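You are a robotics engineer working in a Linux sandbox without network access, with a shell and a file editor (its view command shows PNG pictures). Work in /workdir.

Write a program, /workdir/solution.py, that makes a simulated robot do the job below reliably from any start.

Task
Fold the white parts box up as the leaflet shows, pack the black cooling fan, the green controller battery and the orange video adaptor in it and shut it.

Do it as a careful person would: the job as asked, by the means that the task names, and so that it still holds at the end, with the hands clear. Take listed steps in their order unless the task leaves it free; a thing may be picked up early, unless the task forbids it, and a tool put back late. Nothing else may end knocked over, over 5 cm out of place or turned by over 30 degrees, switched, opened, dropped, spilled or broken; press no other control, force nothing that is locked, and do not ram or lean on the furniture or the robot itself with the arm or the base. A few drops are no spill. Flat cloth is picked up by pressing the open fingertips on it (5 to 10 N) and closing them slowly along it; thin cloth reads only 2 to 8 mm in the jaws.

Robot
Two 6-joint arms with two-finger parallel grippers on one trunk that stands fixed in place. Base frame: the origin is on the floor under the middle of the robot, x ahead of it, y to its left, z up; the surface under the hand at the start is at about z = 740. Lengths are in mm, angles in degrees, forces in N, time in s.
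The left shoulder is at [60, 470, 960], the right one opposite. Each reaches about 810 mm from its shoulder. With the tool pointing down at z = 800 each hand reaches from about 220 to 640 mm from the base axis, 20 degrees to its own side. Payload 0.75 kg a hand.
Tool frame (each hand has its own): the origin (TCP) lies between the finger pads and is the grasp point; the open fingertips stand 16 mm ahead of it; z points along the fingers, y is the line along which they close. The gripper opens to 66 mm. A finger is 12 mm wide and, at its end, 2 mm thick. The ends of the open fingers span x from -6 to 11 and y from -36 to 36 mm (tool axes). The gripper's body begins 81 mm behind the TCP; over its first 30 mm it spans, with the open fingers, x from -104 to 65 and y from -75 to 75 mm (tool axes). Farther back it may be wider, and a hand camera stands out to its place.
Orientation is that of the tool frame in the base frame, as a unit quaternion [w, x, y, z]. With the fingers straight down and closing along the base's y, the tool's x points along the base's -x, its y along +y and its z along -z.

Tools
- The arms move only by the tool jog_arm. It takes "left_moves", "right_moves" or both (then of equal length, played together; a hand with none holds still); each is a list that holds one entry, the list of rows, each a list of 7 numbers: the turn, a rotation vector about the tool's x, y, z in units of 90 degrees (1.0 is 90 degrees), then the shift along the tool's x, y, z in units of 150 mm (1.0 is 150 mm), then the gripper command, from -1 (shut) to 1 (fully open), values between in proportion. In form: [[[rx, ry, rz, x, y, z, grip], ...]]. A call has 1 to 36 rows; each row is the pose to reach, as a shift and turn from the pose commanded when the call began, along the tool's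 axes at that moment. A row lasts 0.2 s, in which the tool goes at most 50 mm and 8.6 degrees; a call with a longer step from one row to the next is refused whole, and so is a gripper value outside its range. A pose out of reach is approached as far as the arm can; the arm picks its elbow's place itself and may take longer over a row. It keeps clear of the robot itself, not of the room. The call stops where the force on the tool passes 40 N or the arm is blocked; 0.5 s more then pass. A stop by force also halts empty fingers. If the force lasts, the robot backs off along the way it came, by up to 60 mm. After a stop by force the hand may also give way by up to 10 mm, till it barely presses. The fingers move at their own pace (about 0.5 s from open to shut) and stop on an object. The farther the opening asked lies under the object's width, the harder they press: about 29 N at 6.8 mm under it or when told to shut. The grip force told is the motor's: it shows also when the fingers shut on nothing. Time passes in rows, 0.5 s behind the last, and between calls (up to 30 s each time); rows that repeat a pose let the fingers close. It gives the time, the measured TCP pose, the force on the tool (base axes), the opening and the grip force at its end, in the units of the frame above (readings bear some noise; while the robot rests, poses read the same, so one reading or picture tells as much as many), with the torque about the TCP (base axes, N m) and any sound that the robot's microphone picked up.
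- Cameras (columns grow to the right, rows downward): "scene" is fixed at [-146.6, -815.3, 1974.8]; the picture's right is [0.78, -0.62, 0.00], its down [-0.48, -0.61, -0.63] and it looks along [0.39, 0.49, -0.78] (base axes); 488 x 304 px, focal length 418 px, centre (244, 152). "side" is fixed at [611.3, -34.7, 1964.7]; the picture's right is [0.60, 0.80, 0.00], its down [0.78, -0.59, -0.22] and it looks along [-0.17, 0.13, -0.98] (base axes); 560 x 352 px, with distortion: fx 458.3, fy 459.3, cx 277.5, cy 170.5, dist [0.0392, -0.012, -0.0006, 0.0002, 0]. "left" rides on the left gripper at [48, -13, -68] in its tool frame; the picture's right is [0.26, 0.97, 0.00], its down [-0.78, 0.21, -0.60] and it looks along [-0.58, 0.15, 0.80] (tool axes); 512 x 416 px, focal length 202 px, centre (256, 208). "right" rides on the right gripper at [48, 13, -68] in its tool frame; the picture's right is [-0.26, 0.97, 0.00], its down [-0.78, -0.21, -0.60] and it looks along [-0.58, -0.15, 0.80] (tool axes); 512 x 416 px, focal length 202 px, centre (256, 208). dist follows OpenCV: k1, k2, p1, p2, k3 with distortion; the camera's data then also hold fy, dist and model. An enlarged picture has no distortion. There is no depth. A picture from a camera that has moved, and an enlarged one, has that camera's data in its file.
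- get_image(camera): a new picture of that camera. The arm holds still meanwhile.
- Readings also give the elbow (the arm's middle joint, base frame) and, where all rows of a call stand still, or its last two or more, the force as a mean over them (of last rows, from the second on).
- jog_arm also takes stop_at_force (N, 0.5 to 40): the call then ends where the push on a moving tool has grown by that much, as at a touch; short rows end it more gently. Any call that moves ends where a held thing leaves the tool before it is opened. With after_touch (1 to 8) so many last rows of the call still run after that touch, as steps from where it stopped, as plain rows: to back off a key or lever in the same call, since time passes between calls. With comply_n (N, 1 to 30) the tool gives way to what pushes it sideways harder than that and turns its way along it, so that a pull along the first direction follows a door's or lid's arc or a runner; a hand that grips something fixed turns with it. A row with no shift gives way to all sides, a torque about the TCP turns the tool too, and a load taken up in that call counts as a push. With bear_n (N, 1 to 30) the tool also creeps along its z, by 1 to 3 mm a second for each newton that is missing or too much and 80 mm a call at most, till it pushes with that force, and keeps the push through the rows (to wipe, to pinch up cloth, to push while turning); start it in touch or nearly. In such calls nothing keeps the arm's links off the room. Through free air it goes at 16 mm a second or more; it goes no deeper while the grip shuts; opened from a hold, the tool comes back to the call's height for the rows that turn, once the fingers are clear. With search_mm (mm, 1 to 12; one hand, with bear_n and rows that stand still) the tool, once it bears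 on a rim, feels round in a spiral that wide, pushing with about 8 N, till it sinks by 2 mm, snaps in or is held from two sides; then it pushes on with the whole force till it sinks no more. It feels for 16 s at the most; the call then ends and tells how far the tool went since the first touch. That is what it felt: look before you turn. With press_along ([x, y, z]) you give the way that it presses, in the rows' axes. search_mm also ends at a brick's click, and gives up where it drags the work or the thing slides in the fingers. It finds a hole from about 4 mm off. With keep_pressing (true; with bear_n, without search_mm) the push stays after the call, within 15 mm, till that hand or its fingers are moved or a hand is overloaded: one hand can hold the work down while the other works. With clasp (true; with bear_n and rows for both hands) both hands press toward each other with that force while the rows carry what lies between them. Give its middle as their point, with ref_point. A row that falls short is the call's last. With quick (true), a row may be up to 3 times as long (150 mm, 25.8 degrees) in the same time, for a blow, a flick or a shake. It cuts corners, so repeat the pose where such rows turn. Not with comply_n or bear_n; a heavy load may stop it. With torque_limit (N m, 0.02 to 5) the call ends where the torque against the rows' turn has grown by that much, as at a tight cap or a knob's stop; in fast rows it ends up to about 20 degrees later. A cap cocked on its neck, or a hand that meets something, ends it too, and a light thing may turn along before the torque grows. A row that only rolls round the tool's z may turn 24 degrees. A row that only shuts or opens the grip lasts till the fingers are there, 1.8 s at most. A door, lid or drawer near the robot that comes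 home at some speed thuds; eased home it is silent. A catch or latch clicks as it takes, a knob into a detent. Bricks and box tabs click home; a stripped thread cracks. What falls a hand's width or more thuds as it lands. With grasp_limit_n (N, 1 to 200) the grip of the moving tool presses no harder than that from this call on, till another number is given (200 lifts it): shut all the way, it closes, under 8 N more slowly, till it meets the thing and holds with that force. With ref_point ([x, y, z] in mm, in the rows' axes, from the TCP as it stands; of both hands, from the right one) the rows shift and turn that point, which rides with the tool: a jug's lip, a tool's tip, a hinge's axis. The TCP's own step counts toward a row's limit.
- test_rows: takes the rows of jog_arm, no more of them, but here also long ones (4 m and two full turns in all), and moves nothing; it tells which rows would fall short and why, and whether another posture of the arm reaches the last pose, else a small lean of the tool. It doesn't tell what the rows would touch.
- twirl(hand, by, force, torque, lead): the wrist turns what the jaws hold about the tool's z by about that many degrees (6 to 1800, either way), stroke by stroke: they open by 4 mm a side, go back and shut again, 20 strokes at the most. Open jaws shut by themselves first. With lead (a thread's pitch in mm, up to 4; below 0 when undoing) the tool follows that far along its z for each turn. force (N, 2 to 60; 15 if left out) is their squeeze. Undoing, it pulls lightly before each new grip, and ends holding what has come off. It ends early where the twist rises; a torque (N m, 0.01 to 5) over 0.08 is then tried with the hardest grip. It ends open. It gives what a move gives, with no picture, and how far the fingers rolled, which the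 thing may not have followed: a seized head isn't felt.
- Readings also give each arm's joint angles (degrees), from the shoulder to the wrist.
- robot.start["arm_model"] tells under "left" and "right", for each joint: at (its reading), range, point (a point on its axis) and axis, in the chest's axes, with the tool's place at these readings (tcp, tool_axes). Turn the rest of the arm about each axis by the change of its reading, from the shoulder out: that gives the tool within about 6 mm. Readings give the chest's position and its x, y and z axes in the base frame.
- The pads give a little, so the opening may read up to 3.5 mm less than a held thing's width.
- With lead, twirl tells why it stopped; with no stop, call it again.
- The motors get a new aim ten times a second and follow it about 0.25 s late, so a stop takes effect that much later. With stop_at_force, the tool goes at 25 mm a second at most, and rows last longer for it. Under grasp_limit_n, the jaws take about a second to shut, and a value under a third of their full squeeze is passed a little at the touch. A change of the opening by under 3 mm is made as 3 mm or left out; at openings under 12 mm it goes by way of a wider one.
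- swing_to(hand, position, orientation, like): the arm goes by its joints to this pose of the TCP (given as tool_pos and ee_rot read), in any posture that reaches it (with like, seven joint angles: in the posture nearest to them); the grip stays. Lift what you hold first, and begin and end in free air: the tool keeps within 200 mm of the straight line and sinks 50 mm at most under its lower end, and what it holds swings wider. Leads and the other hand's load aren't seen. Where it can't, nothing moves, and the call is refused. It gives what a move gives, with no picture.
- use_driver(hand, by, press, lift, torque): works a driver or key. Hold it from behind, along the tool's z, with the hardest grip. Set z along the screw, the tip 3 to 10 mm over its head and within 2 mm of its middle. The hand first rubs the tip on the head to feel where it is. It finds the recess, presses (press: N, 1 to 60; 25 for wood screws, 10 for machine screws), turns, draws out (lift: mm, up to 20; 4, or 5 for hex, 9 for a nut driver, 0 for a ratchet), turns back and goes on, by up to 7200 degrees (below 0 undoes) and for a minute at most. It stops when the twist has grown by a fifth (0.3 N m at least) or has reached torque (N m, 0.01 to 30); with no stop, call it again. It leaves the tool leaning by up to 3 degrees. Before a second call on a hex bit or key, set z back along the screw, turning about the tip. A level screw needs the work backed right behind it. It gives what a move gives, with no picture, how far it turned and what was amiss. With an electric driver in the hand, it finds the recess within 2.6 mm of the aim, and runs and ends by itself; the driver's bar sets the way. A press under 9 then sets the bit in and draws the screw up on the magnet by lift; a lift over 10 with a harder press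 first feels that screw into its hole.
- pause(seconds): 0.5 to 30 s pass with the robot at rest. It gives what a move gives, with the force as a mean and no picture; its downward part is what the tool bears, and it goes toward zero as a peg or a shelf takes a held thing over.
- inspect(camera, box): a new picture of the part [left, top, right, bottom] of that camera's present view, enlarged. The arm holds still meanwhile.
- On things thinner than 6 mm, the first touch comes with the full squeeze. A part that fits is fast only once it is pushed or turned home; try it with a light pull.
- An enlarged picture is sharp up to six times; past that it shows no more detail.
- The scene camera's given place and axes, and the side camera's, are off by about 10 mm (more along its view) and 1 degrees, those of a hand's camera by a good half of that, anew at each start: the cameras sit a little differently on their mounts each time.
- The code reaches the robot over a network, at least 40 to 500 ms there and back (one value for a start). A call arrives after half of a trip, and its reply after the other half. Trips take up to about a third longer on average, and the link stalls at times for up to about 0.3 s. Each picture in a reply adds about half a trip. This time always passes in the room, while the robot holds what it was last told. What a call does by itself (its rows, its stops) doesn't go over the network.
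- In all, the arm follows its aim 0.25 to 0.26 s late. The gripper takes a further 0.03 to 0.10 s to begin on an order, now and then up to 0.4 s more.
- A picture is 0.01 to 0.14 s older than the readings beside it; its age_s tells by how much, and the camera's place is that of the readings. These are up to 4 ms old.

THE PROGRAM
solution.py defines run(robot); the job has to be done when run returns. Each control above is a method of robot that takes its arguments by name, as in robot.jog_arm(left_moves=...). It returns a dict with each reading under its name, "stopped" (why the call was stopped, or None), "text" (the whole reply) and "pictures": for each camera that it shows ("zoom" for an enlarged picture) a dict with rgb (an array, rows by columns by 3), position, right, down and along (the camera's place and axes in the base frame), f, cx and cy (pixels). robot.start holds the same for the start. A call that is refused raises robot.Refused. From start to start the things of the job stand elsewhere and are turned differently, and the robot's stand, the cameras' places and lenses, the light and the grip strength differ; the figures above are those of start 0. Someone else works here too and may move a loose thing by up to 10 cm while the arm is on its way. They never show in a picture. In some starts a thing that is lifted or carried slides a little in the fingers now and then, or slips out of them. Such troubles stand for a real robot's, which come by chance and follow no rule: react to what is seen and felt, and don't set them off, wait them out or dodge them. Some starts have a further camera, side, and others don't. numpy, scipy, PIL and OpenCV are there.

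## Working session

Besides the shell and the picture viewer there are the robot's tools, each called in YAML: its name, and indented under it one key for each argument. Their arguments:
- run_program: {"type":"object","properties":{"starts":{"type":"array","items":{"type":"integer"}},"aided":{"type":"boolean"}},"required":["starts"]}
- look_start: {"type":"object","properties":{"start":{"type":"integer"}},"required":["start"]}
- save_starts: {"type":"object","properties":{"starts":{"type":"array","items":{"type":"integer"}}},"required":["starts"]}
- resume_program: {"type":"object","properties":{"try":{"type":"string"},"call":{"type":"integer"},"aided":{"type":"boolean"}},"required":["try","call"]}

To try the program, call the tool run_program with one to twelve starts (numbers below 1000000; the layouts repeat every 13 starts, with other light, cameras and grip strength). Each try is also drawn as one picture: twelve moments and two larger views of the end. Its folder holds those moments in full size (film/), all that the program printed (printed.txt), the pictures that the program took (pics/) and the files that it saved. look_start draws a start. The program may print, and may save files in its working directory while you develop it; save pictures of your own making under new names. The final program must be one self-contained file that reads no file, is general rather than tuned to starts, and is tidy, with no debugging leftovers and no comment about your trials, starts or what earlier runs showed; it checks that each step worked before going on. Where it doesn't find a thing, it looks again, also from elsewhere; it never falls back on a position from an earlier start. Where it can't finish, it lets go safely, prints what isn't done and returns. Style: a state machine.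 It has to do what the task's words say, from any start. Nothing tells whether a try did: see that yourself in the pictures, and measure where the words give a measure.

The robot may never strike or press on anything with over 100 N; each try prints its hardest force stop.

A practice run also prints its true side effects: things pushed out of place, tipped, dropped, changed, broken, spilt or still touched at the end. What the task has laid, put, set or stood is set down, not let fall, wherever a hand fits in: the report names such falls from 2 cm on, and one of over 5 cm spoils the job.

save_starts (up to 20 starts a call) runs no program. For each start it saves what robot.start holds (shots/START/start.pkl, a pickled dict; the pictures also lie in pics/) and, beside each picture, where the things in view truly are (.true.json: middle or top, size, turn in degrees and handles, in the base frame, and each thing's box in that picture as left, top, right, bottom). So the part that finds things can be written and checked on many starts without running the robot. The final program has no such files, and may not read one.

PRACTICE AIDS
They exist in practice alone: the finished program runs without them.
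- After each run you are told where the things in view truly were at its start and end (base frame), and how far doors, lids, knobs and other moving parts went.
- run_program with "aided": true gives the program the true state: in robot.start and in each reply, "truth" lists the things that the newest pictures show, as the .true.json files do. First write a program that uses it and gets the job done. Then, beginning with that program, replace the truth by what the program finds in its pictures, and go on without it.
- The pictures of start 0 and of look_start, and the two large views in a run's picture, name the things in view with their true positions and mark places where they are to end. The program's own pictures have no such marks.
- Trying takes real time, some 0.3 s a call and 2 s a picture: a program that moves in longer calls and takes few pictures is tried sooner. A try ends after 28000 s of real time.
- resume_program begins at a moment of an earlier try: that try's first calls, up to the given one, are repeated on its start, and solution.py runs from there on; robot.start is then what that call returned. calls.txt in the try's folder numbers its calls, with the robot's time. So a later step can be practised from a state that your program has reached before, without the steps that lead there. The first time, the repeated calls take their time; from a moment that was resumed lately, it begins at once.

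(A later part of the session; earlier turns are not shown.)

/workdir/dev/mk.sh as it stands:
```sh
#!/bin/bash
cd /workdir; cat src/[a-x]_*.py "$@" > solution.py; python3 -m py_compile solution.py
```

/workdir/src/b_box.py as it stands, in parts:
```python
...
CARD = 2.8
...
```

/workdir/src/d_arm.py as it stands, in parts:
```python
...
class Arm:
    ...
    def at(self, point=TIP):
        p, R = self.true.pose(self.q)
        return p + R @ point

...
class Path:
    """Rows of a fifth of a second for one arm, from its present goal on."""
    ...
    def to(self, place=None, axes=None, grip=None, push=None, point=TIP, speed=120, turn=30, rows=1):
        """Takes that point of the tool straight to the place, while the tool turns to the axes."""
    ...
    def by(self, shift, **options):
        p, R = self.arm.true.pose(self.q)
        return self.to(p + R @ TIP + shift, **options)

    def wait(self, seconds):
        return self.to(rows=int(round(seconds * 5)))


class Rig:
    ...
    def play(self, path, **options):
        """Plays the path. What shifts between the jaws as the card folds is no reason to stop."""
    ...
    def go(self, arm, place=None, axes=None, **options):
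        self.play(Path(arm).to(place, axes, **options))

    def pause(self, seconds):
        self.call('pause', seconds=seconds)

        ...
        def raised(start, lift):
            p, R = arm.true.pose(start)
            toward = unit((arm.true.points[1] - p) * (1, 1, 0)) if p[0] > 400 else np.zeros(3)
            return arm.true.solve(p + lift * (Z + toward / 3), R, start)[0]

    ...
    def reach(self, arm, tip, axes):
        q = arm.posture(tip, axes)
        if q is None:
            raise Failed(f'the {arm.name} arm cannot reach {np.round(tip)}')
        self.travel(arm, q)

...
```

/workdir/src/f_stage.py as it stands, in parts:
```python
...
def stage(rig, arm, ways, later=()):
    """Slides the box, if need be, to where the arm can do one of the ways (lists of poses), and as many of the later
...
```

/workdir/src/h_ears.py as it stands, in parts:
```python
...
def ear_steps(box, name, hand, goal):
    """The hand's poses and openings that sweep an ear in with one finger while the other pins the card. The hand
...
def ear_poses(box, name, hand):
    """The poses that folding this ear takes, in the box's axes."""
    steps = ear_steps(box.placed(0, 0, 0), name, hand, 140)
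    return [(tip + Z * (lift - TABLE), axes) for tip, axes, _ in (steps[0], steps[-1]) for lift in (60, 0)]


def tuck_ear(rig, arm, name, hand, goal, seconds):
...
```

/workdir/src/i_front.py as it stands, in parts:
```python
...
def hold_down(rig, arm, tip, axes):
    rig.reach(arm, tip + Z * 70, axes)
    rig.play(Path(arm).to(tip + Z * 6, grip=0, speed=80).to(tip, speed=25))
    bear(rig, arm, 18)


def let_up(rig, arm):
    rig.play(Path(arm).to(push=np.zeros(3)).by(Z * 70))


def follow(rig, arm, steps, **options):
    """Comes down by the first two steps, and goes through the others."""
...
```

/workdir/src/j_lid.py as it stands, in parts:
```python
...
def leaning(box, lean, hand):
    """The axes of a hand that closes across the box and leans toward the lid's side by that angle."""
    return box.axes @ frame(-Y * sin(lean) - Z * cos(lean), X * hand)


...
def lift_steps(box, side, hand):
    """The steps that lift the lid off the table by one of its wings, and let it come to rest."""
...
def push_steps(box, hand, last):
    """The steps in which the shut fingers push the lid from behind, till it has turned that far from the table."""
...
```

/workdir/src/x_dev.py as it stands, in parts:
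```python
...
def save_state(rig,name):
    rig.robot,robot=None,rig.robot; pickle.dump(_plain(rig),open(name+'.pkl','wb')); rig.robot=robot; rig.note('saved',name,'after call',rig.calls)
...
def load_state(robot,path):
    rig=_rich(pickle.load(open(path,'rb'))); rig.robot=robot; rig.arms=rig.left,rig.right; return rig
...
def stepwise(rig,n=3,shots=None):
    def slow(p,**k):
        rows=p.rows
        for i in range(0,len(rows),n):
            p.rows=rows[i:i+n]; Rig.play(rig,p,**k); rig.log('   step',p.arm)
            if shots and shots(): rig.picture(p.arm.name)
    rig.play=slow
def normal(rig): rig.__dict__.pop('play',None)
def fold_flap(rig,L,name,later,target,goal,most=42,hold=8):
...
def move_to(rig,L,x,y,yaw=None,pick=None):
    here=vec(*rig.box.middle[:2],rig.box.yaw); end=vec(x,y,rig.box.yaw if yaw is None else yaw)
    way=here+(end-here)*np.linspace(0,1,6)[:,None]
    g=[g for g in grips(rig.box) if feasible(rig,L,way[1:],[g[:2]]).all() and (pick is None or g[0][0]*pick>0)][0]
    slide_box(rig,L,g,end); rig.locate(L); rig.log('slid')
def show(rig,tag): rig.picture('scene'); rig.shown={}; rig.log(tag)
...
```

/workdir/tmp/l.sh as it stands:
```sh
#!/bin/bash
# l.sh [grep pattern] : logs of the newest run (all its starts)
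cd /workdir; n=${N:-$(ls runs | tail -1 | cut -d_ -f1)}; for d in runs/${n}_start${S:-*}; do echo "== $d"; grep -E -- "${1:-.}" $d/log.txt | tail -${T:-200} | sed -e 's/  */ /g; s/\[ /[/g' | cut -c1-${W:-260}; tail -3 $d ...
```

```bash
cd /workdir; for n in 036 037 038 039 040; do N=$n tmp/l.sh 'ear' | cut -c1-170; done; tail -12 runs/040_start1/solution.py
```

```text
== runs/036_start1
== runs/037_start1
576s #279 --- front ear+ 1: [407, 165, 742] 23 
589s #286 swept: [369, 148, 742] 37 side+=95 front ear+=21 | l e[-1.1 0.4 -1.4] F[12 -10 7] w50.9 g1.8
600s #288 released: [364, 146, 742] 36 side+=81 front ear+=19 | l e[1.7 -0.2 5.1] F[1 -1 -5] w44.5 g0.0
602s #293 --- front ear- -1: [364, 146, 742] 36 
614s #300 swept: [392, 165, 742] 31 front ear-=7 | l e[0.8 -1. -1.1] F[8 -9 6] w59.0 g1.4
628s #307 --- back ear+ 1: [391, 167, 742] 31 
641s #314 swept: [368, 145, 741] 30 side+=95 back ear+=2 | l e[-3.3 3.7 -1.9] F[-7 7 18] w51.1 g1.9
654s #321 --- back ear- -1: [363, 142, 742] 31 
666s #328 swept: [400, 165, 742] 42 side-=87 back ear-=11 | l e[0. 6.5 -1.3] F[-5 8 16] w60.3 g1.2
677s saved ears after call 332
== runs/038_start1
568s #274 --- back ear+ 1: [404, 136, 741] 22 
579s #285 step: [399, 123, 741] 28 side+=76 back ear+=2 | l e[-1. 0.1 -1.6] F[8 -3 12] w49.1 g0.2
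581s #287 step: [400, 123, 741] 28 side+=90 back ear+=7 | l e[-0.3 0.7 -1.3] F[7 -5 13] w38.9 g0.6
582s #289 step: [395, 124, 742] 26 side+=99 back ear+=20 | l e[0.1 3.5 -1.2] F[7 -4 11] w33.7 g4.7
587s #295 step: [378, 122, 741] 20 side+=96 back ear+=6 | l e[-0.7 4.8 -1.8] F[-8 7 19] w51.3 g1.2
592s #300 step: [372, 122, 742] 19 side+=99 back ear+=9 | l e[1.9 2.5 -1.5] F[11 -5 8] w33.7 g0.1
== runs/039_start1
568s #274 --- back ear+ 1: [404, 136, 741] 22 
574s #279 step: [403, 136, 741] 22 back ear+=3 | l e[-4.1 -0. 0.4] F[2 0 3] w66.1 g0.1
579s #284 step: [404, 136, 741] 22 side+=83 back ear+=9 | l e[-0.7 1.9 -1.2] F[9 -2 13] w56.7 g0.0
581s #286 step: [405, 136, 741] 22 side+=86 back ear+=24 | l e[0.1 2. -1.9] F[-8 7 20] w46.4 g1.1
582s #288 step: [405, 136, 741] 22 back ear+=45 | l e[0.2 1.5 -1.6] F[-7 6 20] w40.1 g0.0
584s #290 step: [406, 136, 741] 22 side+=91 back ear+=70 | l e[0.3 0.3 -1.6] F[-9 5 21] w32.8 g1.6
586s #292 step: [406, 135, 741] 21 back ear+=94 | l e[0.6 -0.2 -1.4] F[-9 5 21] w27.2 g1.0
588s #294 step: [406, 135, 741] 21 back ear+=104 | l e[-0.6 -0.5 -1.5] F[-11 6 23] w27.4 g1.0
590s #296 step: [406, 135, 741] 21 side+=88 back ear+=114 | l e[-0.3 -1.1 -1.6] F[-7 4 20] w34.6 g0.2
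591s #298 step: [404, 136, 741] 21 side+=76 back ear+=142 | l e[-1.6 -0.2 -1.7] F[-11 6 22] w53.8 g1.5
596s #303 step: [407, 135, 741] 21 side+=72 back ear+=108 | l e[-0.5 -1.5 -1.4] F[9 -6 11] w33.1 g0.1
597s #305 step: [407, 135, 741] 21 side+=69 back ear+=102 | l e[0.6 -1.2 -1.3] F[5 -5 10] w28.3 g0.2
599s #307 step: [407, 135, 741] 21 side+=67 back ear+=96 | l e[1.8 -0.7 -1.1] F[10 -7 10] w28.3 g0.1
600s #309 step: [406, 135, 741] 21 back ear+=81 | l e[1. 0.2 -1.3] F[8 -5 10] w32.6 g0.2
== runs/040_start1
568s #274 --- back ear+ 1: [404, 136, 741] 22 
582s #281 swept: [405, 136, 741] 21 side+=88 back ear+=116 | l e[-0.2 -0.7 -1.5] F[-9 5 19] w36.9 g0.7
591s #283 released: [403, 137, 742] 22 side+=75 back ear+=68 | l e[3.6 -2.2 2.4] F[0 1 -5] w38.0 g0.2
604s #293 --- front ear+ 1: [426, 270, 742] -18 side+=81
618s #300 swept: [424, 271, 742] -17 side+=86 front ear+=118 | l e[-4.9 0.1 -1.7] F[-11 9 22] w40.3 g0.0
628s #302 released: [424, 273, 742] -18 side+=76 front ear+=68 | l e[2.1 -2. 3.9] F[1 0 -5] w34.7 g0.1
634s #307 --- front ear- 1: [424, 273, 742] -18 
648s #314 swept: [436, 271, 742] -24 side-=89 front ear-=118 | l e[-5.2 -4.6 -1.5] F[4 -8 10] w41.8 g1.5
658s #316 released: [435, 277, 742] -25 side-=79 front ear-=69 | l e[0.4 -1.1 0.3] F[-1 0 -6] w36.4 g0.1
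661s #321 --- back ear- 1: [435, 277, 742] -25 
675s #328 swept: [431, 279, 741] -24 side-=84 back ear-=132 | l e[-1.6 0.3 -1.9] F[12 -1 10] w42.7 g0.5
684s #330 released: [428, 278, 742] -24 side-=76 back ear-=76 | l e[-2. -0.3 -0.9] F[2 -1 -6] w35.3 g0.1
684s saved ears after call 332
810s #398 folded: [438, 331, 741] -27 front ear+=74 front ear-=74 top=119 inner=6 | l e[-10.5 -6.3 -3.8] F[-6 0 15] w4.3 g0.0
821s #400 released: [444, 337, 742] -26 front ear+=68 front ear-=68 top=69 | l e[0.8 -1.9 1.4] F[-1 -1 -6] w65.7 g0.0
FAILED the finger missed the edge of the front
def do_ears(rig,L,goals):
    names=['back ear+','front ear+','front ear-','back ear-']
    for i,name in enumerate(names):
        hand=(1,-1)[stage(rig,L,[ear_poses(rig.box,name,h) for h in(1,-1)],[[ear_poses(rig.box,n,h) for h in(1,-1)] for n in names[i+1:]])]
        tip,axes,w=ear_steps(rig.box,name,hand,140)[0]; rig.reach(L,tip+Z*80,axes); rig.locate(L); rig.log(f'--- {name} {hand}')
        tuck_ear(rig,L,name,hand,goals[i],5); rig.locate(L)
@guarded
def run(robot):
    rig=load_state(robot,'/workdir/runs/035_start1/sides.pkl'); L=rig.left
    rig.locate(L); do_ears(rig,L,(120,128,128,135)); save_state(rig,'ears')
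    fold_flap(rig,L,'top',['front'],100,185); save_state(rig,'top')
    fold_flap(rig,L,'front',[],48,95); save_state(rig,'front')
```

View /workdir/runs/074_start1/film.png

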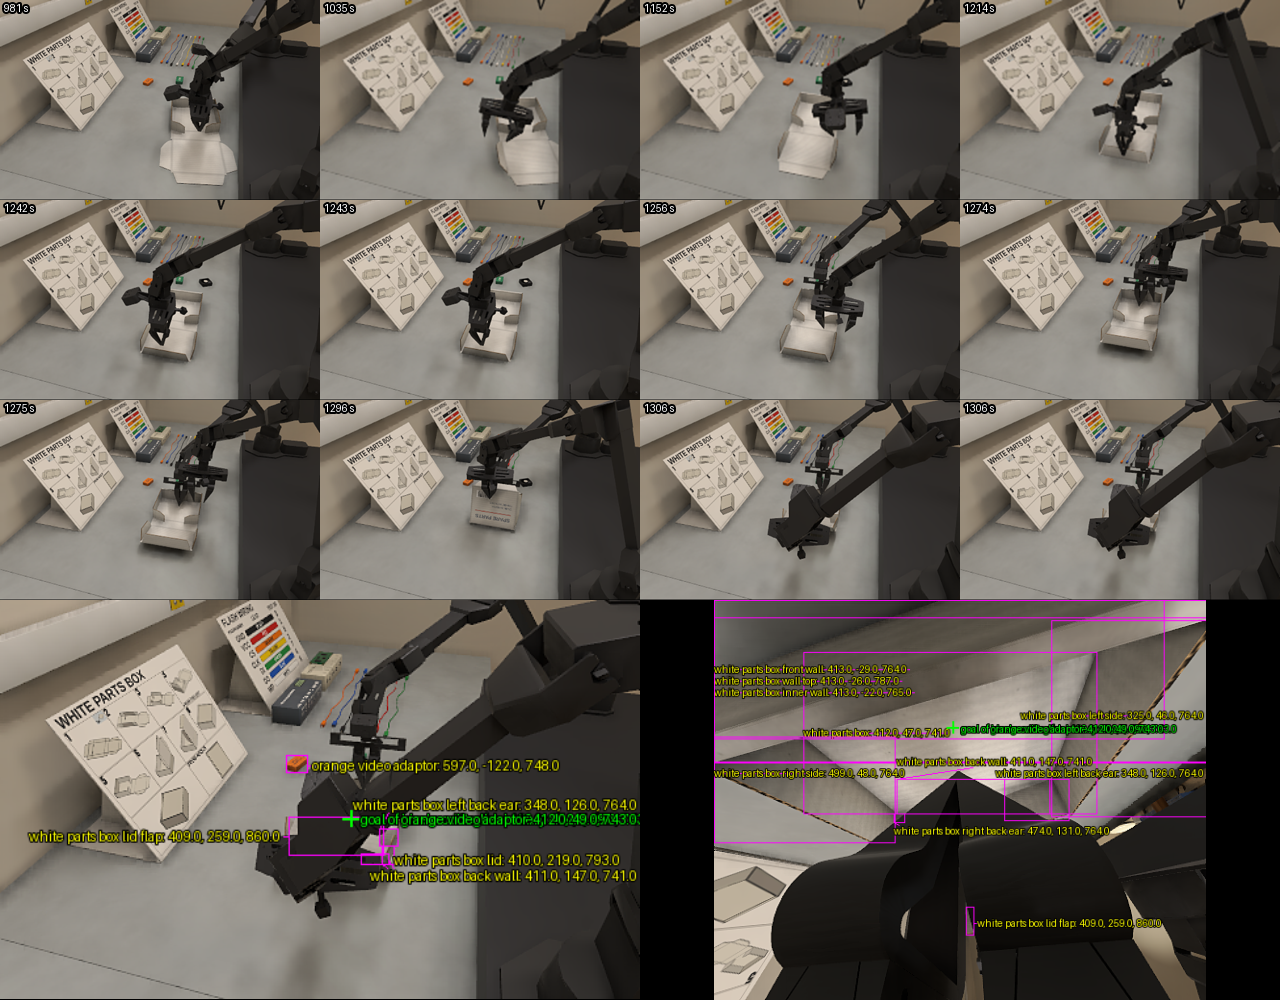

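```bash
cd /workdir; cat > dev/f13.py <<'EOF'
@guarded
def run(robot):
    rig=load_state(robot,'/workdir/runs/073_start1/wings.pkl'); L,R=rig.arms; rig.locate(L); show(rig,'start')
    names=['back ear+','back ear-']
    for i,name in enumerate(names):
        hand=(1,-1)[stage(rig,L,[ear_poses(rig.box,name,h) for h in(1,-1)],[[ear_poses(rig.box,n,h) for h in(1,-1)] for n in names[i+1:]])]
        tip,axes,w=ear_steps(rig.box,name,hand,140)[0]; rig.reach(L,tip+Z*80,axes); rig.locate(L); rig.log(f'--- {name} {hand}')
        tuck_ear(rig,L,name,hand,148,3); rig.locate(L)
    fold_flap(rig,L,'wing-',['flap'],83,148,42,3)
    fold_flap(rig,L,'flap',[],83,148,42,3); show(rig,'creased')
    move_to(rig,L,400,50,0)
    save_state(rig,'creased')
    hold_down(rig,R,rig.box.at(0,-20,CARD),leaning(rig.box,-28,-1)); rig.log('held',R)
    steps=lift_steps(rig.box,-1,1); rig.reach(L,*steps[0][:2]); rig.locate(L); steps=lift_steps(rig.box,-1,1)
    stepwise(rig,6); follow(rig,L,steps,grasp_limit_n=8); normal(rig); rig.locate(L); show(rig,'lifted'); save_state(rig,'lifted')
    if rig.box.angle['back']<15: return
    steps=push_steps(rig.box,1,102)
    stepwise(rig,6); follow(rig,L,steps,grasp_limit_n=200); rig.pause(2); show(rig,'up')
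    p=Path(L)
    for s in steps[-2:2:-1]: p.to(*s[:2])
    rig.play(p.to(*steps[1][:2]).to(*steps[0][:2])); normal(rig); let_up(rig,R); rig.locate(R); show(rig,'raised'); save_state(rig,'raised')
EOF
dev/mk.sh dev/f13.py
```

```text
(no output)
```

resume_program:
  try: "073_start1"
  call: 626
  aided: true

```text
start 1: the program ran to its end; ended at 1366 s after 72 calls; force stops 0; side effects: none; picture: runs/075_start1/film.png
truly, at the start (base frame, mm): white parts box middle [445.0, 85.0, 741.0], turned 8.0 degrees; black cooling fan middle [330.0, -191.0, 748.0], turned -58.0 degrees; white parts box inside top [445.0, 86.0, 743.0], turned 8.0 degrees; green controller battery middle [455.0, -177.0, 748.0], turned 96.0 degrees; orange video adaptor middle [597.0, -122.0, 748.0], turned -104.0 degrees; white parts box left side middle [337.0, 69.0, 741.0], turned to 0.0 degrees (shut 90.0, open 0.0); white parts box left back ear middle [323.0, 167.0, 741.0], turned to 0.0 degrees (shut 90.0, open 0.0); white parts box left front ear middle [351.0, -32.0, 741.0], turned to -0.0 degrees (shut 90.0, open 0.0); white parts box back wall middle [431.0, 183.0, 741.0], turned to -0.0 degrees (shut 90.0, open 0.0); white parts box front wall middle [459.0, -14.0, 741.0], turned to -0.0 degrees (shut 90.0, open 0.0); white parts box wall top middle [463.0, -39.0, 741.0], turned to -0.0 degrees (shut 90.0, open 0.0); white parts box left lid wing middle [319.0, 265.0, 741.0], turned to 0.0 degrees (shut 90.0, open 0.0); white parts box inner wall middle [466.0, -65.0, 741.0], turned to 0.0 degrees (shut 90.0, open 0.0); white parts box lid middle [418.0, 276.0, 741.0], turned to 0.0 degrees (shut 90.0, open 0.0); white parts box right side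 middle [553.0, 100.0, 741.0], turned to 0.0 degrees (shut 90.0, open 0.0); white parts box right back ear middle [539.0, 198.0, 741.0], turned to 0.0 degrees (shut 90.0, open 0.0)
truly, at the end (base frame, mm): white parts box middle [400.0, 47.0, 741.0], turned 0.0 degrees; black cooling fan middle [330.0, -191.0, 748.0], turned -58.0 degrees; white parts box inside top [400.0, 49.0, 743.0], turned 0.0 degrees; green controller battery middle [455.0, -177.0, 748.0], turned 96.0 degrees; orange video adaptor middle [597.0, -122.0, 748.0], turned -104.0 degrees; white parts box inner wall middle [399.0, -23.0, 765.0], turned to 97.5 degrees (shut 90.0, open 0.0); white parts box wall top middle [399.0, -26.0, 787.0], turned to 81.4 degrees (shut 90.0, open 0.0); white parts box front wall middle [399.0, -30.0, 764.0], turned to 89.4 degrees (shut 90.0, open 0.0); white parts box right side middle [487.0, 47.0, 764.0], turned to 88.7 degrees (shut 90.0, open 0.0); white parts box left front ear middle [341.0, -26.0, 765.0], turned to 89.6 degrees (shut 90.0, open 0.0); white parts box left side middle [313.0, 48.0, 764.0], turned to 89.0 degrees (shut 90.0, open 0.0); white parts box right back ear middle [462.0, 123.0, 764.0], turned to 83.9 degrees (shut 90.0, open 0.0); white parts box left back ear middle [339.0, 123.0, 764.0], turned to 83.9 degrees (shut 90.0, open 0.0); white parts box back wall middle [400.0, 146.0, 745.0], turned to 9.2 degrees (shut 90.0, open 0.0); white parts box left lid wing middle [318.0, 240.0, 775.0], turned to 87.7 degrees (shut 90.0, open 0.0); white parts box lid middle [401.0, 239.0, 758.0], turned to -2.1 degrees (shut 90.0, open 0.0)
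truly, parts that move: white parts box left side turns from 90 (shut) to 0 (open) degrees: 0 at the start, 0 to 89 on the way, 89 at the end; white parts box left back ear turns from 90 (shut) to 0 (open) degrees: 0 at the start, 0 to 143.4 on the way, 83.9 at the end; white parts box left front ear turns from 90 (shut) to 0 (open) degrees: -0 at the start, -0 to 89.6 on the way, 89.6 at the end; white parts box back wall turns from 90 (shut) to 0 (open) degrees: -0 at the start, -0.1 to 39.2 on the way, 9.2 at the end; white parts box front wall turns from 90 (shut) to 0 (open) degrees: -0 at the start, -0 to 89.4 on the way, 89.4 at the end; white parts box wall top turns from 90 (shut) to 0 (open) degrees: -0 at the start, -0 to 81.5 on the way, 81.4 at the end; white parts box left lid wing turns from 90 (shut) to 0 (open) degrees: 0 at the start, 0 to 148.6 on the way, 87.7 at the end; white parts box inner wall turns from 90 (shut) to 0 (open) degrees: 0 at the start, 0 to 97.5 on the way, 97.5 at the end
```

```bash
cd /workdir; W=170 tmp/l.sh '#|saved|!!'
```

```text
== runs/075_start1
1241s #629 start: [412, 52, 742] 2 side+=89 side-=89 back ear+=67 back ear-=75 wing+=84 wing-=78 flap=79
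1246s #632 --- back ear+ 1: [412, 52, 742] 2 front ear+=90 top=82 inner=98
1254s #633 swept: [412, 53, 741] 2 back ear+=146 | l e[-4.2 1.8 -1.6] F[-12 8 12] w51.5 g1.4
1257s #634 held: [412, 53, 741] 2 | l e[-4. 1.6 -1.6] F[-10 7 12] w51.3 g1.3
1260s #635 released: [413, 51, 742] 2 back ear+=84 | l e[-0.8 0.2 1.6] F[0 0 -6] w27.4 g0.0
1263s #640 --- back ear- -1: [413, 51, 742] 2 
1270s #641 swept: [413, 52, 741] 3 back ear-=143 | l e[3.1 3.7 -1.3] F[-3 5 17] w50.6 g0.0
1274s #642 held: [413, 52, 741] 3 | l e[3.3 3.4 -1.3] F[-3 5 16] w50.8 g0.0
1277s #643 released: [407, 51, 741] 2 back ear-=84 | l e[-0.9 0.6 0.2] F[2 -2 -7] w26.5 g0.1
1282s #648 --- wing- 1 at 78: [407, 51, 741] 2 
1286s #650 nudged: [408, 50, 742] 1 | l e[-0.9 0.5 -1. ] F[-6 4 3] w50.9 g0.1
1293s #653 folded: [408, 50, 742] 1 wing-=149 | l e[-2. 0.8 -0.5] F[-12 1 11] w22.3 g0.1
1300s #655 released: [410, 51, 742] 1 wing-=88 | l e[-0.8 0.6 0.2] F[0 -1 -7] w65.9 g0.0
1300s saved wing-0 after call 656
1302s #659 --- wing- 1 at 88: [410, 51, 742] 1 
1306s #662 --- flap 1 at 79: [410, 51, 742] 1 
1310s #664 nudged: [410, 49, 742] 1 | l e[0.2 1.6 -1. ] F[-7 4 2] w50.8 g0.5
1317s #667 folded: [409, 48, 741] 1 flap=149 | l e[-1.6 1.1 -0.2] F[-4 10 13] w22.7 g0.1
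1324s #669 released: [410, 47, 742] 1 flap=88 | l e[-1.2 0.3 0.1] F[0 1 -7] w66.1 g0.1
1324s saved flap0 after call 670
1326s #673 --- flap 1 at 88: [410, 47, 742] 1 
1326s #674 creased: [410, 47, 742] 1 side+=89 side-=89 back ear+=84 back ear-=84 wing+=84 wing-=88 flap=88
1336s #679 slid: [398, 53, 741] -1 front ear-=90 front=89 top=82 inner=98
1336s saved creased after call 679
1344s #683 held: [398, 53, 741] -1 | r e[5.9 20.6 35.4] F[-8 -9 19] w0.0 g22.7
1348s #687 step: [398, 53, 741] -1 | l e[-0.3 -0.7 1. ] F[8 -6 -4] w30.1 g0.1 || e[4.8 9.5 10.9] F[0 0 3]
1350s #688 step: [398, 53, 741] -1 | l e[-0.3 0.8 0.3] F[3 -1 4] w30.1 g0.0 || e[4.6 9.1 10.4] F[-1 1 2]
1352s #689 step: [398, 53, 741] -1 | l e[-0.8 1.2 -1.6] F[0 1 3] w14.9 g0.0 || e[4.4 8.5 9.4] F[-1 -1 2]
1354s #690 step: [400, 49, 750] 0 t7 lid=-2 wing-=90 | l e[-0.5 2. -1.7] F[-1 0 -9] w2.3 g9.7 || e[4.2 8.2 9. ] F[-1 0 4]
1356s #691 step: [403, 45, 750] 1 t6 back=20 lid=11 | l e[0.8 4.7 -3. ] F[-7 10 0] w2.5 g8.3 || e[7. 6. 8.8] F[-1 -2 4]
1358s #692 step: [405, 34, 748] 2 t5 back=39 lid=9 wing-=87 | l e[-1.3 0.1 -2.4] F[9 -11 -5] w2.5 g8.9 || e[7.4 5.5 8.6] F[1 0 5]
1361s #693 step: [400, 47, 741] 0 back=9 lid=-2 | l e[-0.5 1.5 -0.6] F[7 -6 -2] w2.3 g0.1 || e[5.2 7.7 8.8] F[-1 -1 3]
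1364s #694 step: [400, 47, 741] 0 | l e[-0.2 1.2 -0.6] F[2 -2 2] w23.6 g0.0 || e[4.7 7.5 8. ] F[0 -1 2]
1365s #695 step: [400, 47, 741] 0 | l e[-0.5 1.9 -2.7] F[-1 2 -4] w29.5 g0.0 || e[4.5 7.2 7.7] F[-1 -1 2]
1365s #698 lifted: [400, 47, 741] 0 side+=89 side-=89 front ear-=90 back ear+=84 back ear-=84 top=81 inner=98 back=9 lid=-2 wing-=88 flap=88
1365s saved lifted after call 698
```

```bash
cd /workdir; cat > dev/f13.py <<'EOF'
@guarded
def run(robot):
    rig=load_state(robot,'/workdir/runs/075_start1/creased.pkl'); L,R=rig.arms; rig.locate(L); show(rig,'start')
    steps=lift_steps(rig.box,-1,1); rig.reach(L,*steps[0][:2]); rig.locate(L)
    hold_down(rig,R,rig.box.at(0,-15,CARD),leaning(rig.box,-25,-1)); rig.log('held',R); rig.locate(L); steps=lift_steps(rig.box,-1,1)
    stepwise(rig,6); follow(rig,L,steps,grasp_limit_n=8); normal(rig); rig.locate(L); show(rig,'lifted'); save_state(rig,'lifted')
    if rig.box.angle['back']<15: return
    steps=push_steps(rig.box,1,102)
    stepwise(rig,6); follow(rig,L,steps,grasp_limit_n=200); rig.pause(2); show(rig,'up')
    p=Path(L)
    for s in steps[-2:2:-1]: p.to(*s[:2])
    rig.play(p.to(*steps[1][:2]).to(*steps[0][:2])); normal(rig); let_up(rig,R); rig.locate(R); show(rig,'raised'); save_state(rig,'raised')
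EOF
dev/mk.sh dev/f13.py
```

```text
(no output)
```

resume_program:
  try: "075_start1"
  call: 679
  aided: true

```text
start 1: the program ran to its end; ended at 1394 s after 41 calls; force stops 0; side effects: none; picture: runs/076_start1/film.png
truly, at the start (base frame, mm): white parts box middle [445.0, 85.0, 741.0], turned 8.0 degrees; black cooling fan middle [330.0, -191.0, 748.0], turned -58.0 degrees; white parts box inside top [445.0, 86.0, 743.0], turned 8.0 degrees; green controller battery middle [455.0, -177.0, 748.0], turned 96.0 degrees; orange video adaptor middle [597.0, -122.0, 748.0], turned -104.0 degrees; white parts box left side middle [337.0, 69.0, 741.0], turned to 0.0 degrees (shut 90.0, open 0.0); white parts box left back ear middle [323.0, 167.0, 741.0], turned to 0.0 degrees (shut 90.0, open 0.0); white parts box left front ear middle [351.0, -32.0, 741.0], turned to -0.0 degrees (shut 90.0, open 0.0); white parts box back wall middle [431.0, 183.0, 741.0], turned to -0.0 degrees (shut 90.0, open 0.0); white parts box front wall middle [459.0, -14.0, 741.0], turned to -0.0 degrees (shut 90.0, open 0.0); white parts box wall top middle [463.0, -39.0, 741.0], turned to -0.0 degrees (shut 90.0, open 0.0); white parts box left lid wing middle [319.0, 265.0, 741.0], turned to 0.0 degrees (shut 90.0, open 0.0); white parts box inner wall middle [466.0, -65.0, 741.0], turned to 0.0 degrees (shut 90.0, open 0.0); white parts box lid middle [418.0, 276.0, 741.0], turned to 0.0 degrees (shut 90.0, open 0.0); white parts box right side middle [553.0, 100.0, 741.0], turned to 0.0 degrees (shut 90.0, open 0.0); white parts box right back ear middle [539.0, 198.0, 741.0], turned to 0.0 degrees (shut 90.0, open 0.0)
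truly, at the end (base frame, mm): white parts box middle [400.0, 56.0, 741.0], turned 0.0 degrees; black cooling fan middle [330.0, -191.0, 748.0], turned -58.0 degrees; white parts box inside top [400.0, 58.0, 743.0], turned 0.0 degrees; green controller battery middle [455.0, -177.0, 748.0], turned 96.0 degrees; orange video adaptor middle [597.0, -122.0, 748.0], turned -104.0 degrees; white parts box wall top middle [400.0, -18.0, 787.0], turned to 81.4 degrees (shut 90.0, open 0.0); white parts box inner wall middle [400.0, -14.0, 765.0], turned to 97.6 degrees (shut 90.0, open 0.0); white parts box front wall middle [400.0, -21.0, 764.0], turned to 89.4 degrees (shut 90.0, open 0.0); white parts box lid flap middle [400.0, 261.0, 881.0], turned to 87.5 degrees (shut 90.0, open 0.0); white parts box left front ear middle [342.0, -18.0, 765.0], turned to 89.6 degrees (shut 90.0, open 0.0); white parts box left side middle [313.0, 56.0, 764.0], turned to 88.9 degrees (shut 90.0, open 0.0); white parts box right side middle [487.0, 56.0, 764.0], turned to 88.7 degrees (shut 90.0, open 0.0); white parts box left back ear middle [338.0, 131.0, 764.0], turned to 84.8 degrees (shut 90.0, open 0.0); white parts box right back ear middle [462.0, 132.0, 764.0], turned to 84.6 degrees (shut 90.0, open 0.0); white parts box back wall middle [400.0, 150.0, 757.0], turned to 41.5 degrees (shut 90.0, open 0.0); white parts box lid middle [400.0, 220.0, 819.0], turned to 0.3 degrees (shut 90.0, open 0.0)
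truly, parts that move: white parts box left side turns from 90 (shut) to 0 (open) degrees: 0 at the start, 0 to 89 on the way, 88.9 at the end; white parts box left back ear turns from 90 (shut) to 0 (open) degrees: 0 at the start, 0 to 143.4 on the way, 84.8 at the end; white parts box left front ear turns from 90 (shut) to 0 (open) degrees: -0 at the start, -0 to 89.6 on the way, 89.6 at the end; white parts box back wall turns from 90 (shut) to 0 (open) degrees: -0 at the start, -0.1 to 90.6 on the way, 41.5 at the end; white parts box front wall turns from 90 (shut) to 0 (open) degrees: -0 at the start, -0 to 89.4 on the way, 89.4 at the end; white parts box wall top turns from 90 (shut) to 0 (open) degrees: -0 at the start, -0 to 81.5 on the way, 81.4 at the end; white parts box left lid wing turns from 90 (shut) to 0 (open) degrees: 0 at the start, 0 to 148.6 on the way, 87.6 at the end; white parts box inner wall turns from 90 (shut) to 0 (open) degrees: 0 at the start, 0 to 97.6 on the way, 97.6 at the end
```

```bash
cd /workdir; W=170 tmp/l.sh '#|saved|!!'
```

```text
== runs/076_start1
1336s #682 start: [399, 54, 741] 0 side+=89 side-=89 front ear-=90 back ear+=84 back ear-=84 front=89 top=82 inner=98 wing-=88
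1347s #688 held: [400, 56, 741] 0 flap=88 | r e[0.4 2.4 0.7] F[1 0 18] w0.0 g22.6
1348s #691 step: [400, 56, 741] 0 | l e[0.4 -0.5 0.3] F[7 -5 -5] w29.9 g0.1 || e[0.4 2.4 0.7] F[1 -1 17]
1350s #692 step: [400, 56, 741] 0 | l e[-0.1 0.8 0.3] F[1 -1 5] w29.9 g0.0 || e[0.5 2.5 0.7] F[0 -1 16]
1352s #693 step: [400, 56, 741] 0 | l e[-1.2 1.4 -1.8] F[-2 2 3] w14.8 g0.8 || e[0.4 2.6 0.7] F[0 -2 16]
1355s #694 step: [400, 57, 741] 0 back=12 lid=4 wing-=90 | l e[-1.3 0.9 -2.4] F[0 0 -10] w2.5 g8.3 || e[0.4 2.9 0.8] F[0 -1 14]
1357s #695 step: [400, 57, 741] 0 back=40 | l e[-0.5 2.7 -3.6] F[-5 8 -3] w2.5 g8.4 || e[0.5 3. 0.8] F[0 -1 15]
1359s #696 step: [400, 57, 741] 0 back ear+=87 back ear-=87 back=58 lid=8 | l e[-0.2 -0.5 -2.6] F[7 -9 -4] w2.5 g7.8 || e[0.6 3. 0.8] F[-1 -2 16]
1361s #697 step: [400, 57, 741] 0 back ear+=84 back ear-=84 back=18 wing-=88 | l e[-0.5 0. -0.2] F[7 -8 -2] w3.4 g0.0 || e[0.4 3.2 0.9] F[-1 -2 15]
1364s #698 step: [400, 57, 741] 0 | l e[-0.5 0. -0.2] F[3 -2 1] w23.0 g0.1 || e[0.5 3.2 0.9] F[0 -2 15]
1366s #699 step: [400, 57, 741] 0 | l e[-0.8 0.2 -0.6] F[-3 5 -3] w29.9 g0.1 || e[0.5 3.2 0.9] F[-1 -1 14]
1366s #702 lifted: [400, 57, 741] 0 side+=89 side-=89 front ear-=90 back ear+=84 back ear-=84 top=81 inner=98 back=18 wing-=88 flap=88
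1366s saved lifted after call 702
1368s #703 step: [400, 57, 741] 0 | l e[0.8 1.6 -1.2] F[1 1 4] w29.9 g0.0 || e[0.5 3.3 0.9] F[0 -1 15]
1370s #704 step: [400, 57, 741] 0 | l e[-1. -0.7 -1. ] F[1 1 5] w29.9 g0.1 || e[0.5 3.3 0.9] F[-1 -2 14]
1374s #705 step: [400, 57, 741] 0 wing+=84 | l e[0.1 -1.1 -0.3] F[-4 0 5] w0.0 g0.1 || e[0.6 3.3 0.9] F[-1 -2 14]
1374s #706 step: [400, 57, 741] 0 | l e[-0.7 -0.9 -0.5] F[-6 0 4] w0.0 g0.0 || e[0.6 3.3 0.9] F[-1 -1 15]
1376s #707 step: [400, 57, 741] 0 lid=2 | l e[0.1 0.3 -0.3] F[7 -1 -7] w0.0 g0.1 || e[0.7 3.2 0.9] F[-1 -2 14]
1378s #708 step: [400, 57, 741] 0 back ear-=86 back=49 lid=6 | l e[0.3 0.4 -0.8] F[0 1 -6] w0.0 g0.1 || e[0.8 3.2 0.9] F[0 -1 14]
1380s #709 step: [401, 57, 741] 0 back ear-=88 back=67 lid=10 | l e[0.5 2.2 -1.7] F[-7 4 1] w0.0 g0.5 || e[0.8 3.2 0.9] F[0 -1 14]
1382s #710 step: [401, 57, 741] 0 back=88 | l e[1.4 2.1 -1.1] F[-8 7 -1] w0.0 g0.0 || e[0.8 3.2 0.9] F[-1 0 15]
1383s #711 step: [401, 57, 741] 0 back ear-=90 back=91 | l e[2.2 2.7 -1.2] F[-8 9 0] w0.0 g0.1 || e[0.8 3.2 0.9] F[-1 -2 14]
1386s #713 up: [401, 57, 741] 0 side+=89 side-=89 front ear-=90 back ear-=90 top=81 inner=98 back=91 lid=11 wing+=84 wing-=88 flap=88
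1388s #714 step: [401, 57, 741] 0 back ear-=86 back=55 lid=2 | l e[0. 1. -1.1] F[1 -1 4] w0.0 g0.1 || e[0.8 3.2 1. ] F[-5 -7 13]
1390s #715 step: [401, 57, 741] 0 back ear+=85 back=42 | l e[-1. -1. -1.3] F[-7 -2 4] w0.0 g0.1 || e[0.8 3.2 1. ] F[-4 -5 12]
1392s #716 step: [401, 57, 741] 0 | l e[0.1 0.2 -0.2] F[0 -1 -6] w0.0 g0.0 || e[0.8 3.2 0.9] F[-4 -6 13]
1394s #720 raised: [400, 56, 741] 0 side+=89 side-=89 front ear-=90 back ear+=85 back ear-=85 front=89 top=81 inner=98 back=42 flap=88
1394s saved raised after call 720
```

```bash
cd /workdir; cat > dev/f14.py <<'EOF'
@guarded
def run(robot):
    rig=load_state(robot,'/workdir/runs/076_start1/raised.pkl'); L,R=rig.arms; rig.locate(R); show(rig,'start'); b=rig.box
    ax=leaning(b,-50,-1); rig.reach(R,b.at(0,-100,80),ax); rig.play(Path(R).to(b.at(0,-90,30),grip=0).to(b.at(0,-81,30),speed=30))
    steps=push_steps(rig.box,1,126)
    follow(rig,L,steps,grasp_limit_n=200); rig.log('126',L)
    for T in range(132,167,5):
        rig.go(L,*push_steps(b,1,T)[-1][:2],rows=3); rig.pause(0.5); rig.locate(R); rig.log(f'{T}',L)
    save_state(rig,'low')
    rig.play(Path(R).to(b.at(0,-86,56),speed=40).to(b.at(0,-74,56),speed=20).wait(0.4)); rig.locate(R); rig.log('at flap',R)
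    for v in(-70,-66,-63):
        rig.go(R,b.at(0,v,56),rows=3); rig.pause(.5); rig.locate(R); rig.log(f'v {v}',R)
    for T in range(168,183,3):
        rig.go(L,*push_steps(b,1,T)[-1][:2],rows=3); rig.pause(0.5); rig.locate(R); rig.log(f'{T}',L)
        if T==171: rig.play(Path(R).by(b.axes@Y*-25))
    rig.play(Path(L).to(push=-8*Z).wait(1)); show(rig,'pressed'); save_state(rig,'pressed'); rig.pause(5)
    rig.play(Path(L).to(push=np.zeros(3)).by(Z*80,speed=40)); rig.locate(R); show(rig,'free'); rig.pause(10); rig.locate(R); show(rig,'later')
EOF
dev/mk.sh dev/f14.py
```

```text
(no output)
```

resume_program:
  try: "076_start1"
  call: 720
  aided: true

```text
start 1: the program ran to its end; ended at 1481 s after 83 calls; force stops 0; side effects: parts box lid is still touched; picture: runs/077_start1/film.png
truly, at the start (base frame, mm): white parts box middle [445.0, 85.0, 741.0], turned 8.0 degrees; black cooling fan middle [330.0, -191.0, 748.0], turned -58.0 degrees; white parts box inside top [445.0, 86.0, 743.0], turned 8.0 degrees; green controller battery middle [455.0, -177.0, 748.0], turned 96.0 degrees; orange video adaptor middle [597.0, -122.0, 748.0], turned -104.0 degrees; white parts box left side middle [337.0, 69.0, 741.0], turned to 0.0 degrees (shut 90.0, open 0.0); white parts box left back ear middle [323.0, 167.0, 741.0], turned to 0.0 degrees (shut 90.0, open 0.0); white parts box left front ear middle [351.0, -32.0, 741.0], turned to -0.0 degrees (shut 90.0, open 0.0); white parts box back wall middle [431.0, 183.0, 741.0], turned to -0.0 degrees (shut 90.0, open 0.0); white parts box front wall middle [459.0, -14.0, 741.0], turned to -0.0 degrees (shut 90.0, open 0.0); white parts box wall top middle [463.0, -39.0,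 741.0], turned to -0.0 degrees (shut 90.0, open 0.0); white parts box left lid wing middle [319.0, 265.0, 741.0], turned to 0.0 degrees (shut 90.0, open 0.0); white parts box inner wall middle [466.0, -65.0, 741.0], turned to 0.0 degrees (shut 90.0, open 0.0); white parts box lid middle [418.0, 276.0, 741.0], turned to 0.0 degrees (shut 90.0, open 0.0); white parts box right side middle [553.0, 100.0, 741.0], turned to 0.0 degrees (shut 90.0, open 0.0); white parts box right back ear middle [539.0, 198.0, 741.0], turned to 0.0 degrees (shut 90.0, open 0.0)
truly, at the end (base frame, mm): white parts box middle [419.0, -17.0, 741.0], turned 3.0 degrees; black cooling fan middle [330.0, -191.0, 748.0], turned -58.0 degrees; white parts box inside top [419.0, -15.0, 743.0], turned 3.0 degrees; green controller battery middle [455.0, -177.0, 748.0], turned 96.0 degrees; orange video adaptor middle [597.0, -122.0, 748.0], turned -104.0 degrees; white parts box lid flap middle [417.0, 27.0, 913.0], turned to 87.8 degrees (shut 90.0, open 0.0); white parts box lid middle [415.0, 64.0, 849.0], turned to 47.0 degrees (shut 90.0, open 0.0); white parts box wall top middle [423.0, -90.0, 787.0], turned to 80.6 degrees (shut 90.0, open 0.0); white parts box inner wall middle [423.0, -86.0, 765.0], turned to 98.4 degrees (shut 90.0, open 0.0); white parts box front wall middle [423.0, -93.0, 764.0], turned to 89.4 degrees (shut 90.0, open 0.0); white parts box left front ear middle [365.0, -93.0, 765.0], turned to 89.6 degrees (shut 90.0, open 0.0); white parts box left lid wing middle [333.0, 42.0, 847.0], turned to 87.5 degrees (shut 90.0, open 0.0); white parts box left side middle [332.0, -22.0, 764.0], turned to 88.8 degrees (shut 90.0, open 0.0); white parts box right lid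 wing middle [499.0, 51.0, 847.0], turned to 84.0 degrees (shut 90.0, open 0.0); white parts box left back ear middle [353.0, 54.0, 764.0], turned to 86.7 degrees (shut 90.0, open 0.0); white parts box right side middle [506.0, -12.0, 764.0], turned to 88.7 degrees (shut 90.0, open 0.0)
truly, parts that move: white parts box left side turns from 90 (shut) to 0 (open) degrees: 0 at the start, 0 to 89 on the way, 88.8 at the end; white parts box left back ear turns from 90 (shut) to 0 (open) degrees: 0 at the start, 0 to 114.9 on the way, 86.7 at the end; white parts box left front ear turns from 90 (shut) to 0 (open) degrees: -0 at the start, -0 to 90.1 on the way, 89.6 at the end; white parts box back wall turns from 90 (shut) to 0 (open) degrees: -0 at the start, -0 to 91.6 on the way, 90.5 at the end; white parts box front wall turns from 90 (shut) to 0 (open) degrees: -0 at the start, -0 to 90.6 on the way, 89.4 at the end; white parts box wall top turns from 90 (shut) to 0 (open) degrees: -0 at the start, -0 to 81.5 on the way, 80.6 at the end; white parts box left lid wing turns from 90 (shut) to 0 (open) degrees: 0 at the start, 0 to 90.4 on the way, 87.5 at the end; white parts box inner wall turns from 90 (shut) to 0 (open) degrees: 0 at the start, 0 to 98.4 on the way, 98.4 at the end
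```

```bash
cd /workdir; W=190 tmp/l.sh '#|saved|!!'
```

```text
== runs/077_start1
1394s #723 start: [400, 56, 741] 0 side+=89 side-=89 front ear-=90 back ear+=85 back ear-=85 front=89 top=81 inner=98 back=42 flap=88
1408s #728 126: [411, 53, 772] 1 t24 back ear+=90 back ear-=90 front=91 back=91 lid=9 wing+=84 wing-=88 | l e[12.4 14.4 2.4] F[-8 15 4] w0.0 g0.0
1410s #732 132: [415, 47, 769] 1 t21 back ear+=100 back ear-=100 lid=11 | l e[16.2 17.3 1.8] F[-8 17 5] w0.0 g0.1
1413s #736 137: [418, 44, 767] 1 t20 back ear+=108 back ear-=108 lid=13 | l e[18. 19.9 2.3] F[-8 17 6] w0.0 g0.1
1416s #740 142: [419, 41, 765] 1 t18 back ear+=111 back ear-=111 lid=15 | l e[19.2 23.3 2.2] F[-8 18 8] w0.0 g0.1
1419s #744 147: [422, 37, 762] 1 t16 back ear+=113 back ear-=113 lid=17 | l e[21.7 25.2 1.5] F[-9 20 7] w0.0 g0.2
1422s #748 152: [424, 34, 759] 1 t13 lid=20 | l e[23.7 28. 0.7] F[-10 22 7] w0.0 g0.1
1425s #752 157: [426, 31, 756] 1 t11 back ear+=115 back ear-=115 lid=22 | l e[25.6 30.1 1.3] F[-8 22 7] w0.0 g0.1
1428s #756 162: [418, 47, 741] 2 back ear-=95 lid=67 wing+=87 | l e[5.4 5.5 0.1] F[-7 11 4] w0.0 g0.0
1428s saved low after call 756
1432s #759 at flap: [416, 47, 741] 2 back ear-=90 front=89 flap=95 | r e[0.8 -2. -2.7] F[-8 -7 5] w0.0 g22.6
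1435s #763 v -70: [418, 47, 741] 3 | r e[3.9 -4.9 -2.2] F[-7 -10 4] w0.0 g21.8
1438s #767 v -66: [420, 48, 741] 3 back=89 lid=69 | r e[6.7 -7. -1.7] F[-8 -11 4] w0.0 g22.4
1441s #771 v -63: [422, 49, 741] 4 | r e[9.3 -8.7 -1.5] F[-7 -13 5] w0.0 g22.6
1444s #775 168: [423, 49, 741] 4 | l e[9.5 8.2 6.8] F[-7 12 11] w0.0 g0.0
1447s #779 171: [424, 49, 741] 4 | l e[10.7 8.1 10.3] F[-7 13 16] w0.0 g0.1
1451s #784 174: [417, 42, 741] 0 back=91 lid=74 flap=88 | l e[4.8 0.7 6.8] F[-4 6 9] w0.0 g0.0
1454s #788 177: [418, 41, 741] 0 flap=86 | l e[5.8 -0.4 10. ] F[-1 4 12] w0.0 g0.1
1457s #792 180: [419, 40, 741] 0 | l e[6.4 -1. 13.4] F[-7 10 15] w0.0 g0.0
1460s #794 pressed: [419, 40, 741] 0 side-=89 front ear-=90 back ear-=90 front=89 top=81 inner=98 back=90 lid=74 wing+=87 wing-=88 flap=85
1460s saved pressed after call 794
1468s #799 free: [419, -14, 741] 3 side+=89 side-=89 front ear-=90 back ear-=87 front=89 top=81 inner=98 lid=47 wing+=84 wing-=88 flap=88
1480s #803 later: [419, -17, 741] 3 side+=89 side-=89 front ear-=90 back ear-=87 front=89 top=81 inner=98 lid=47 wing+=84 wing-=88 flap=88
```

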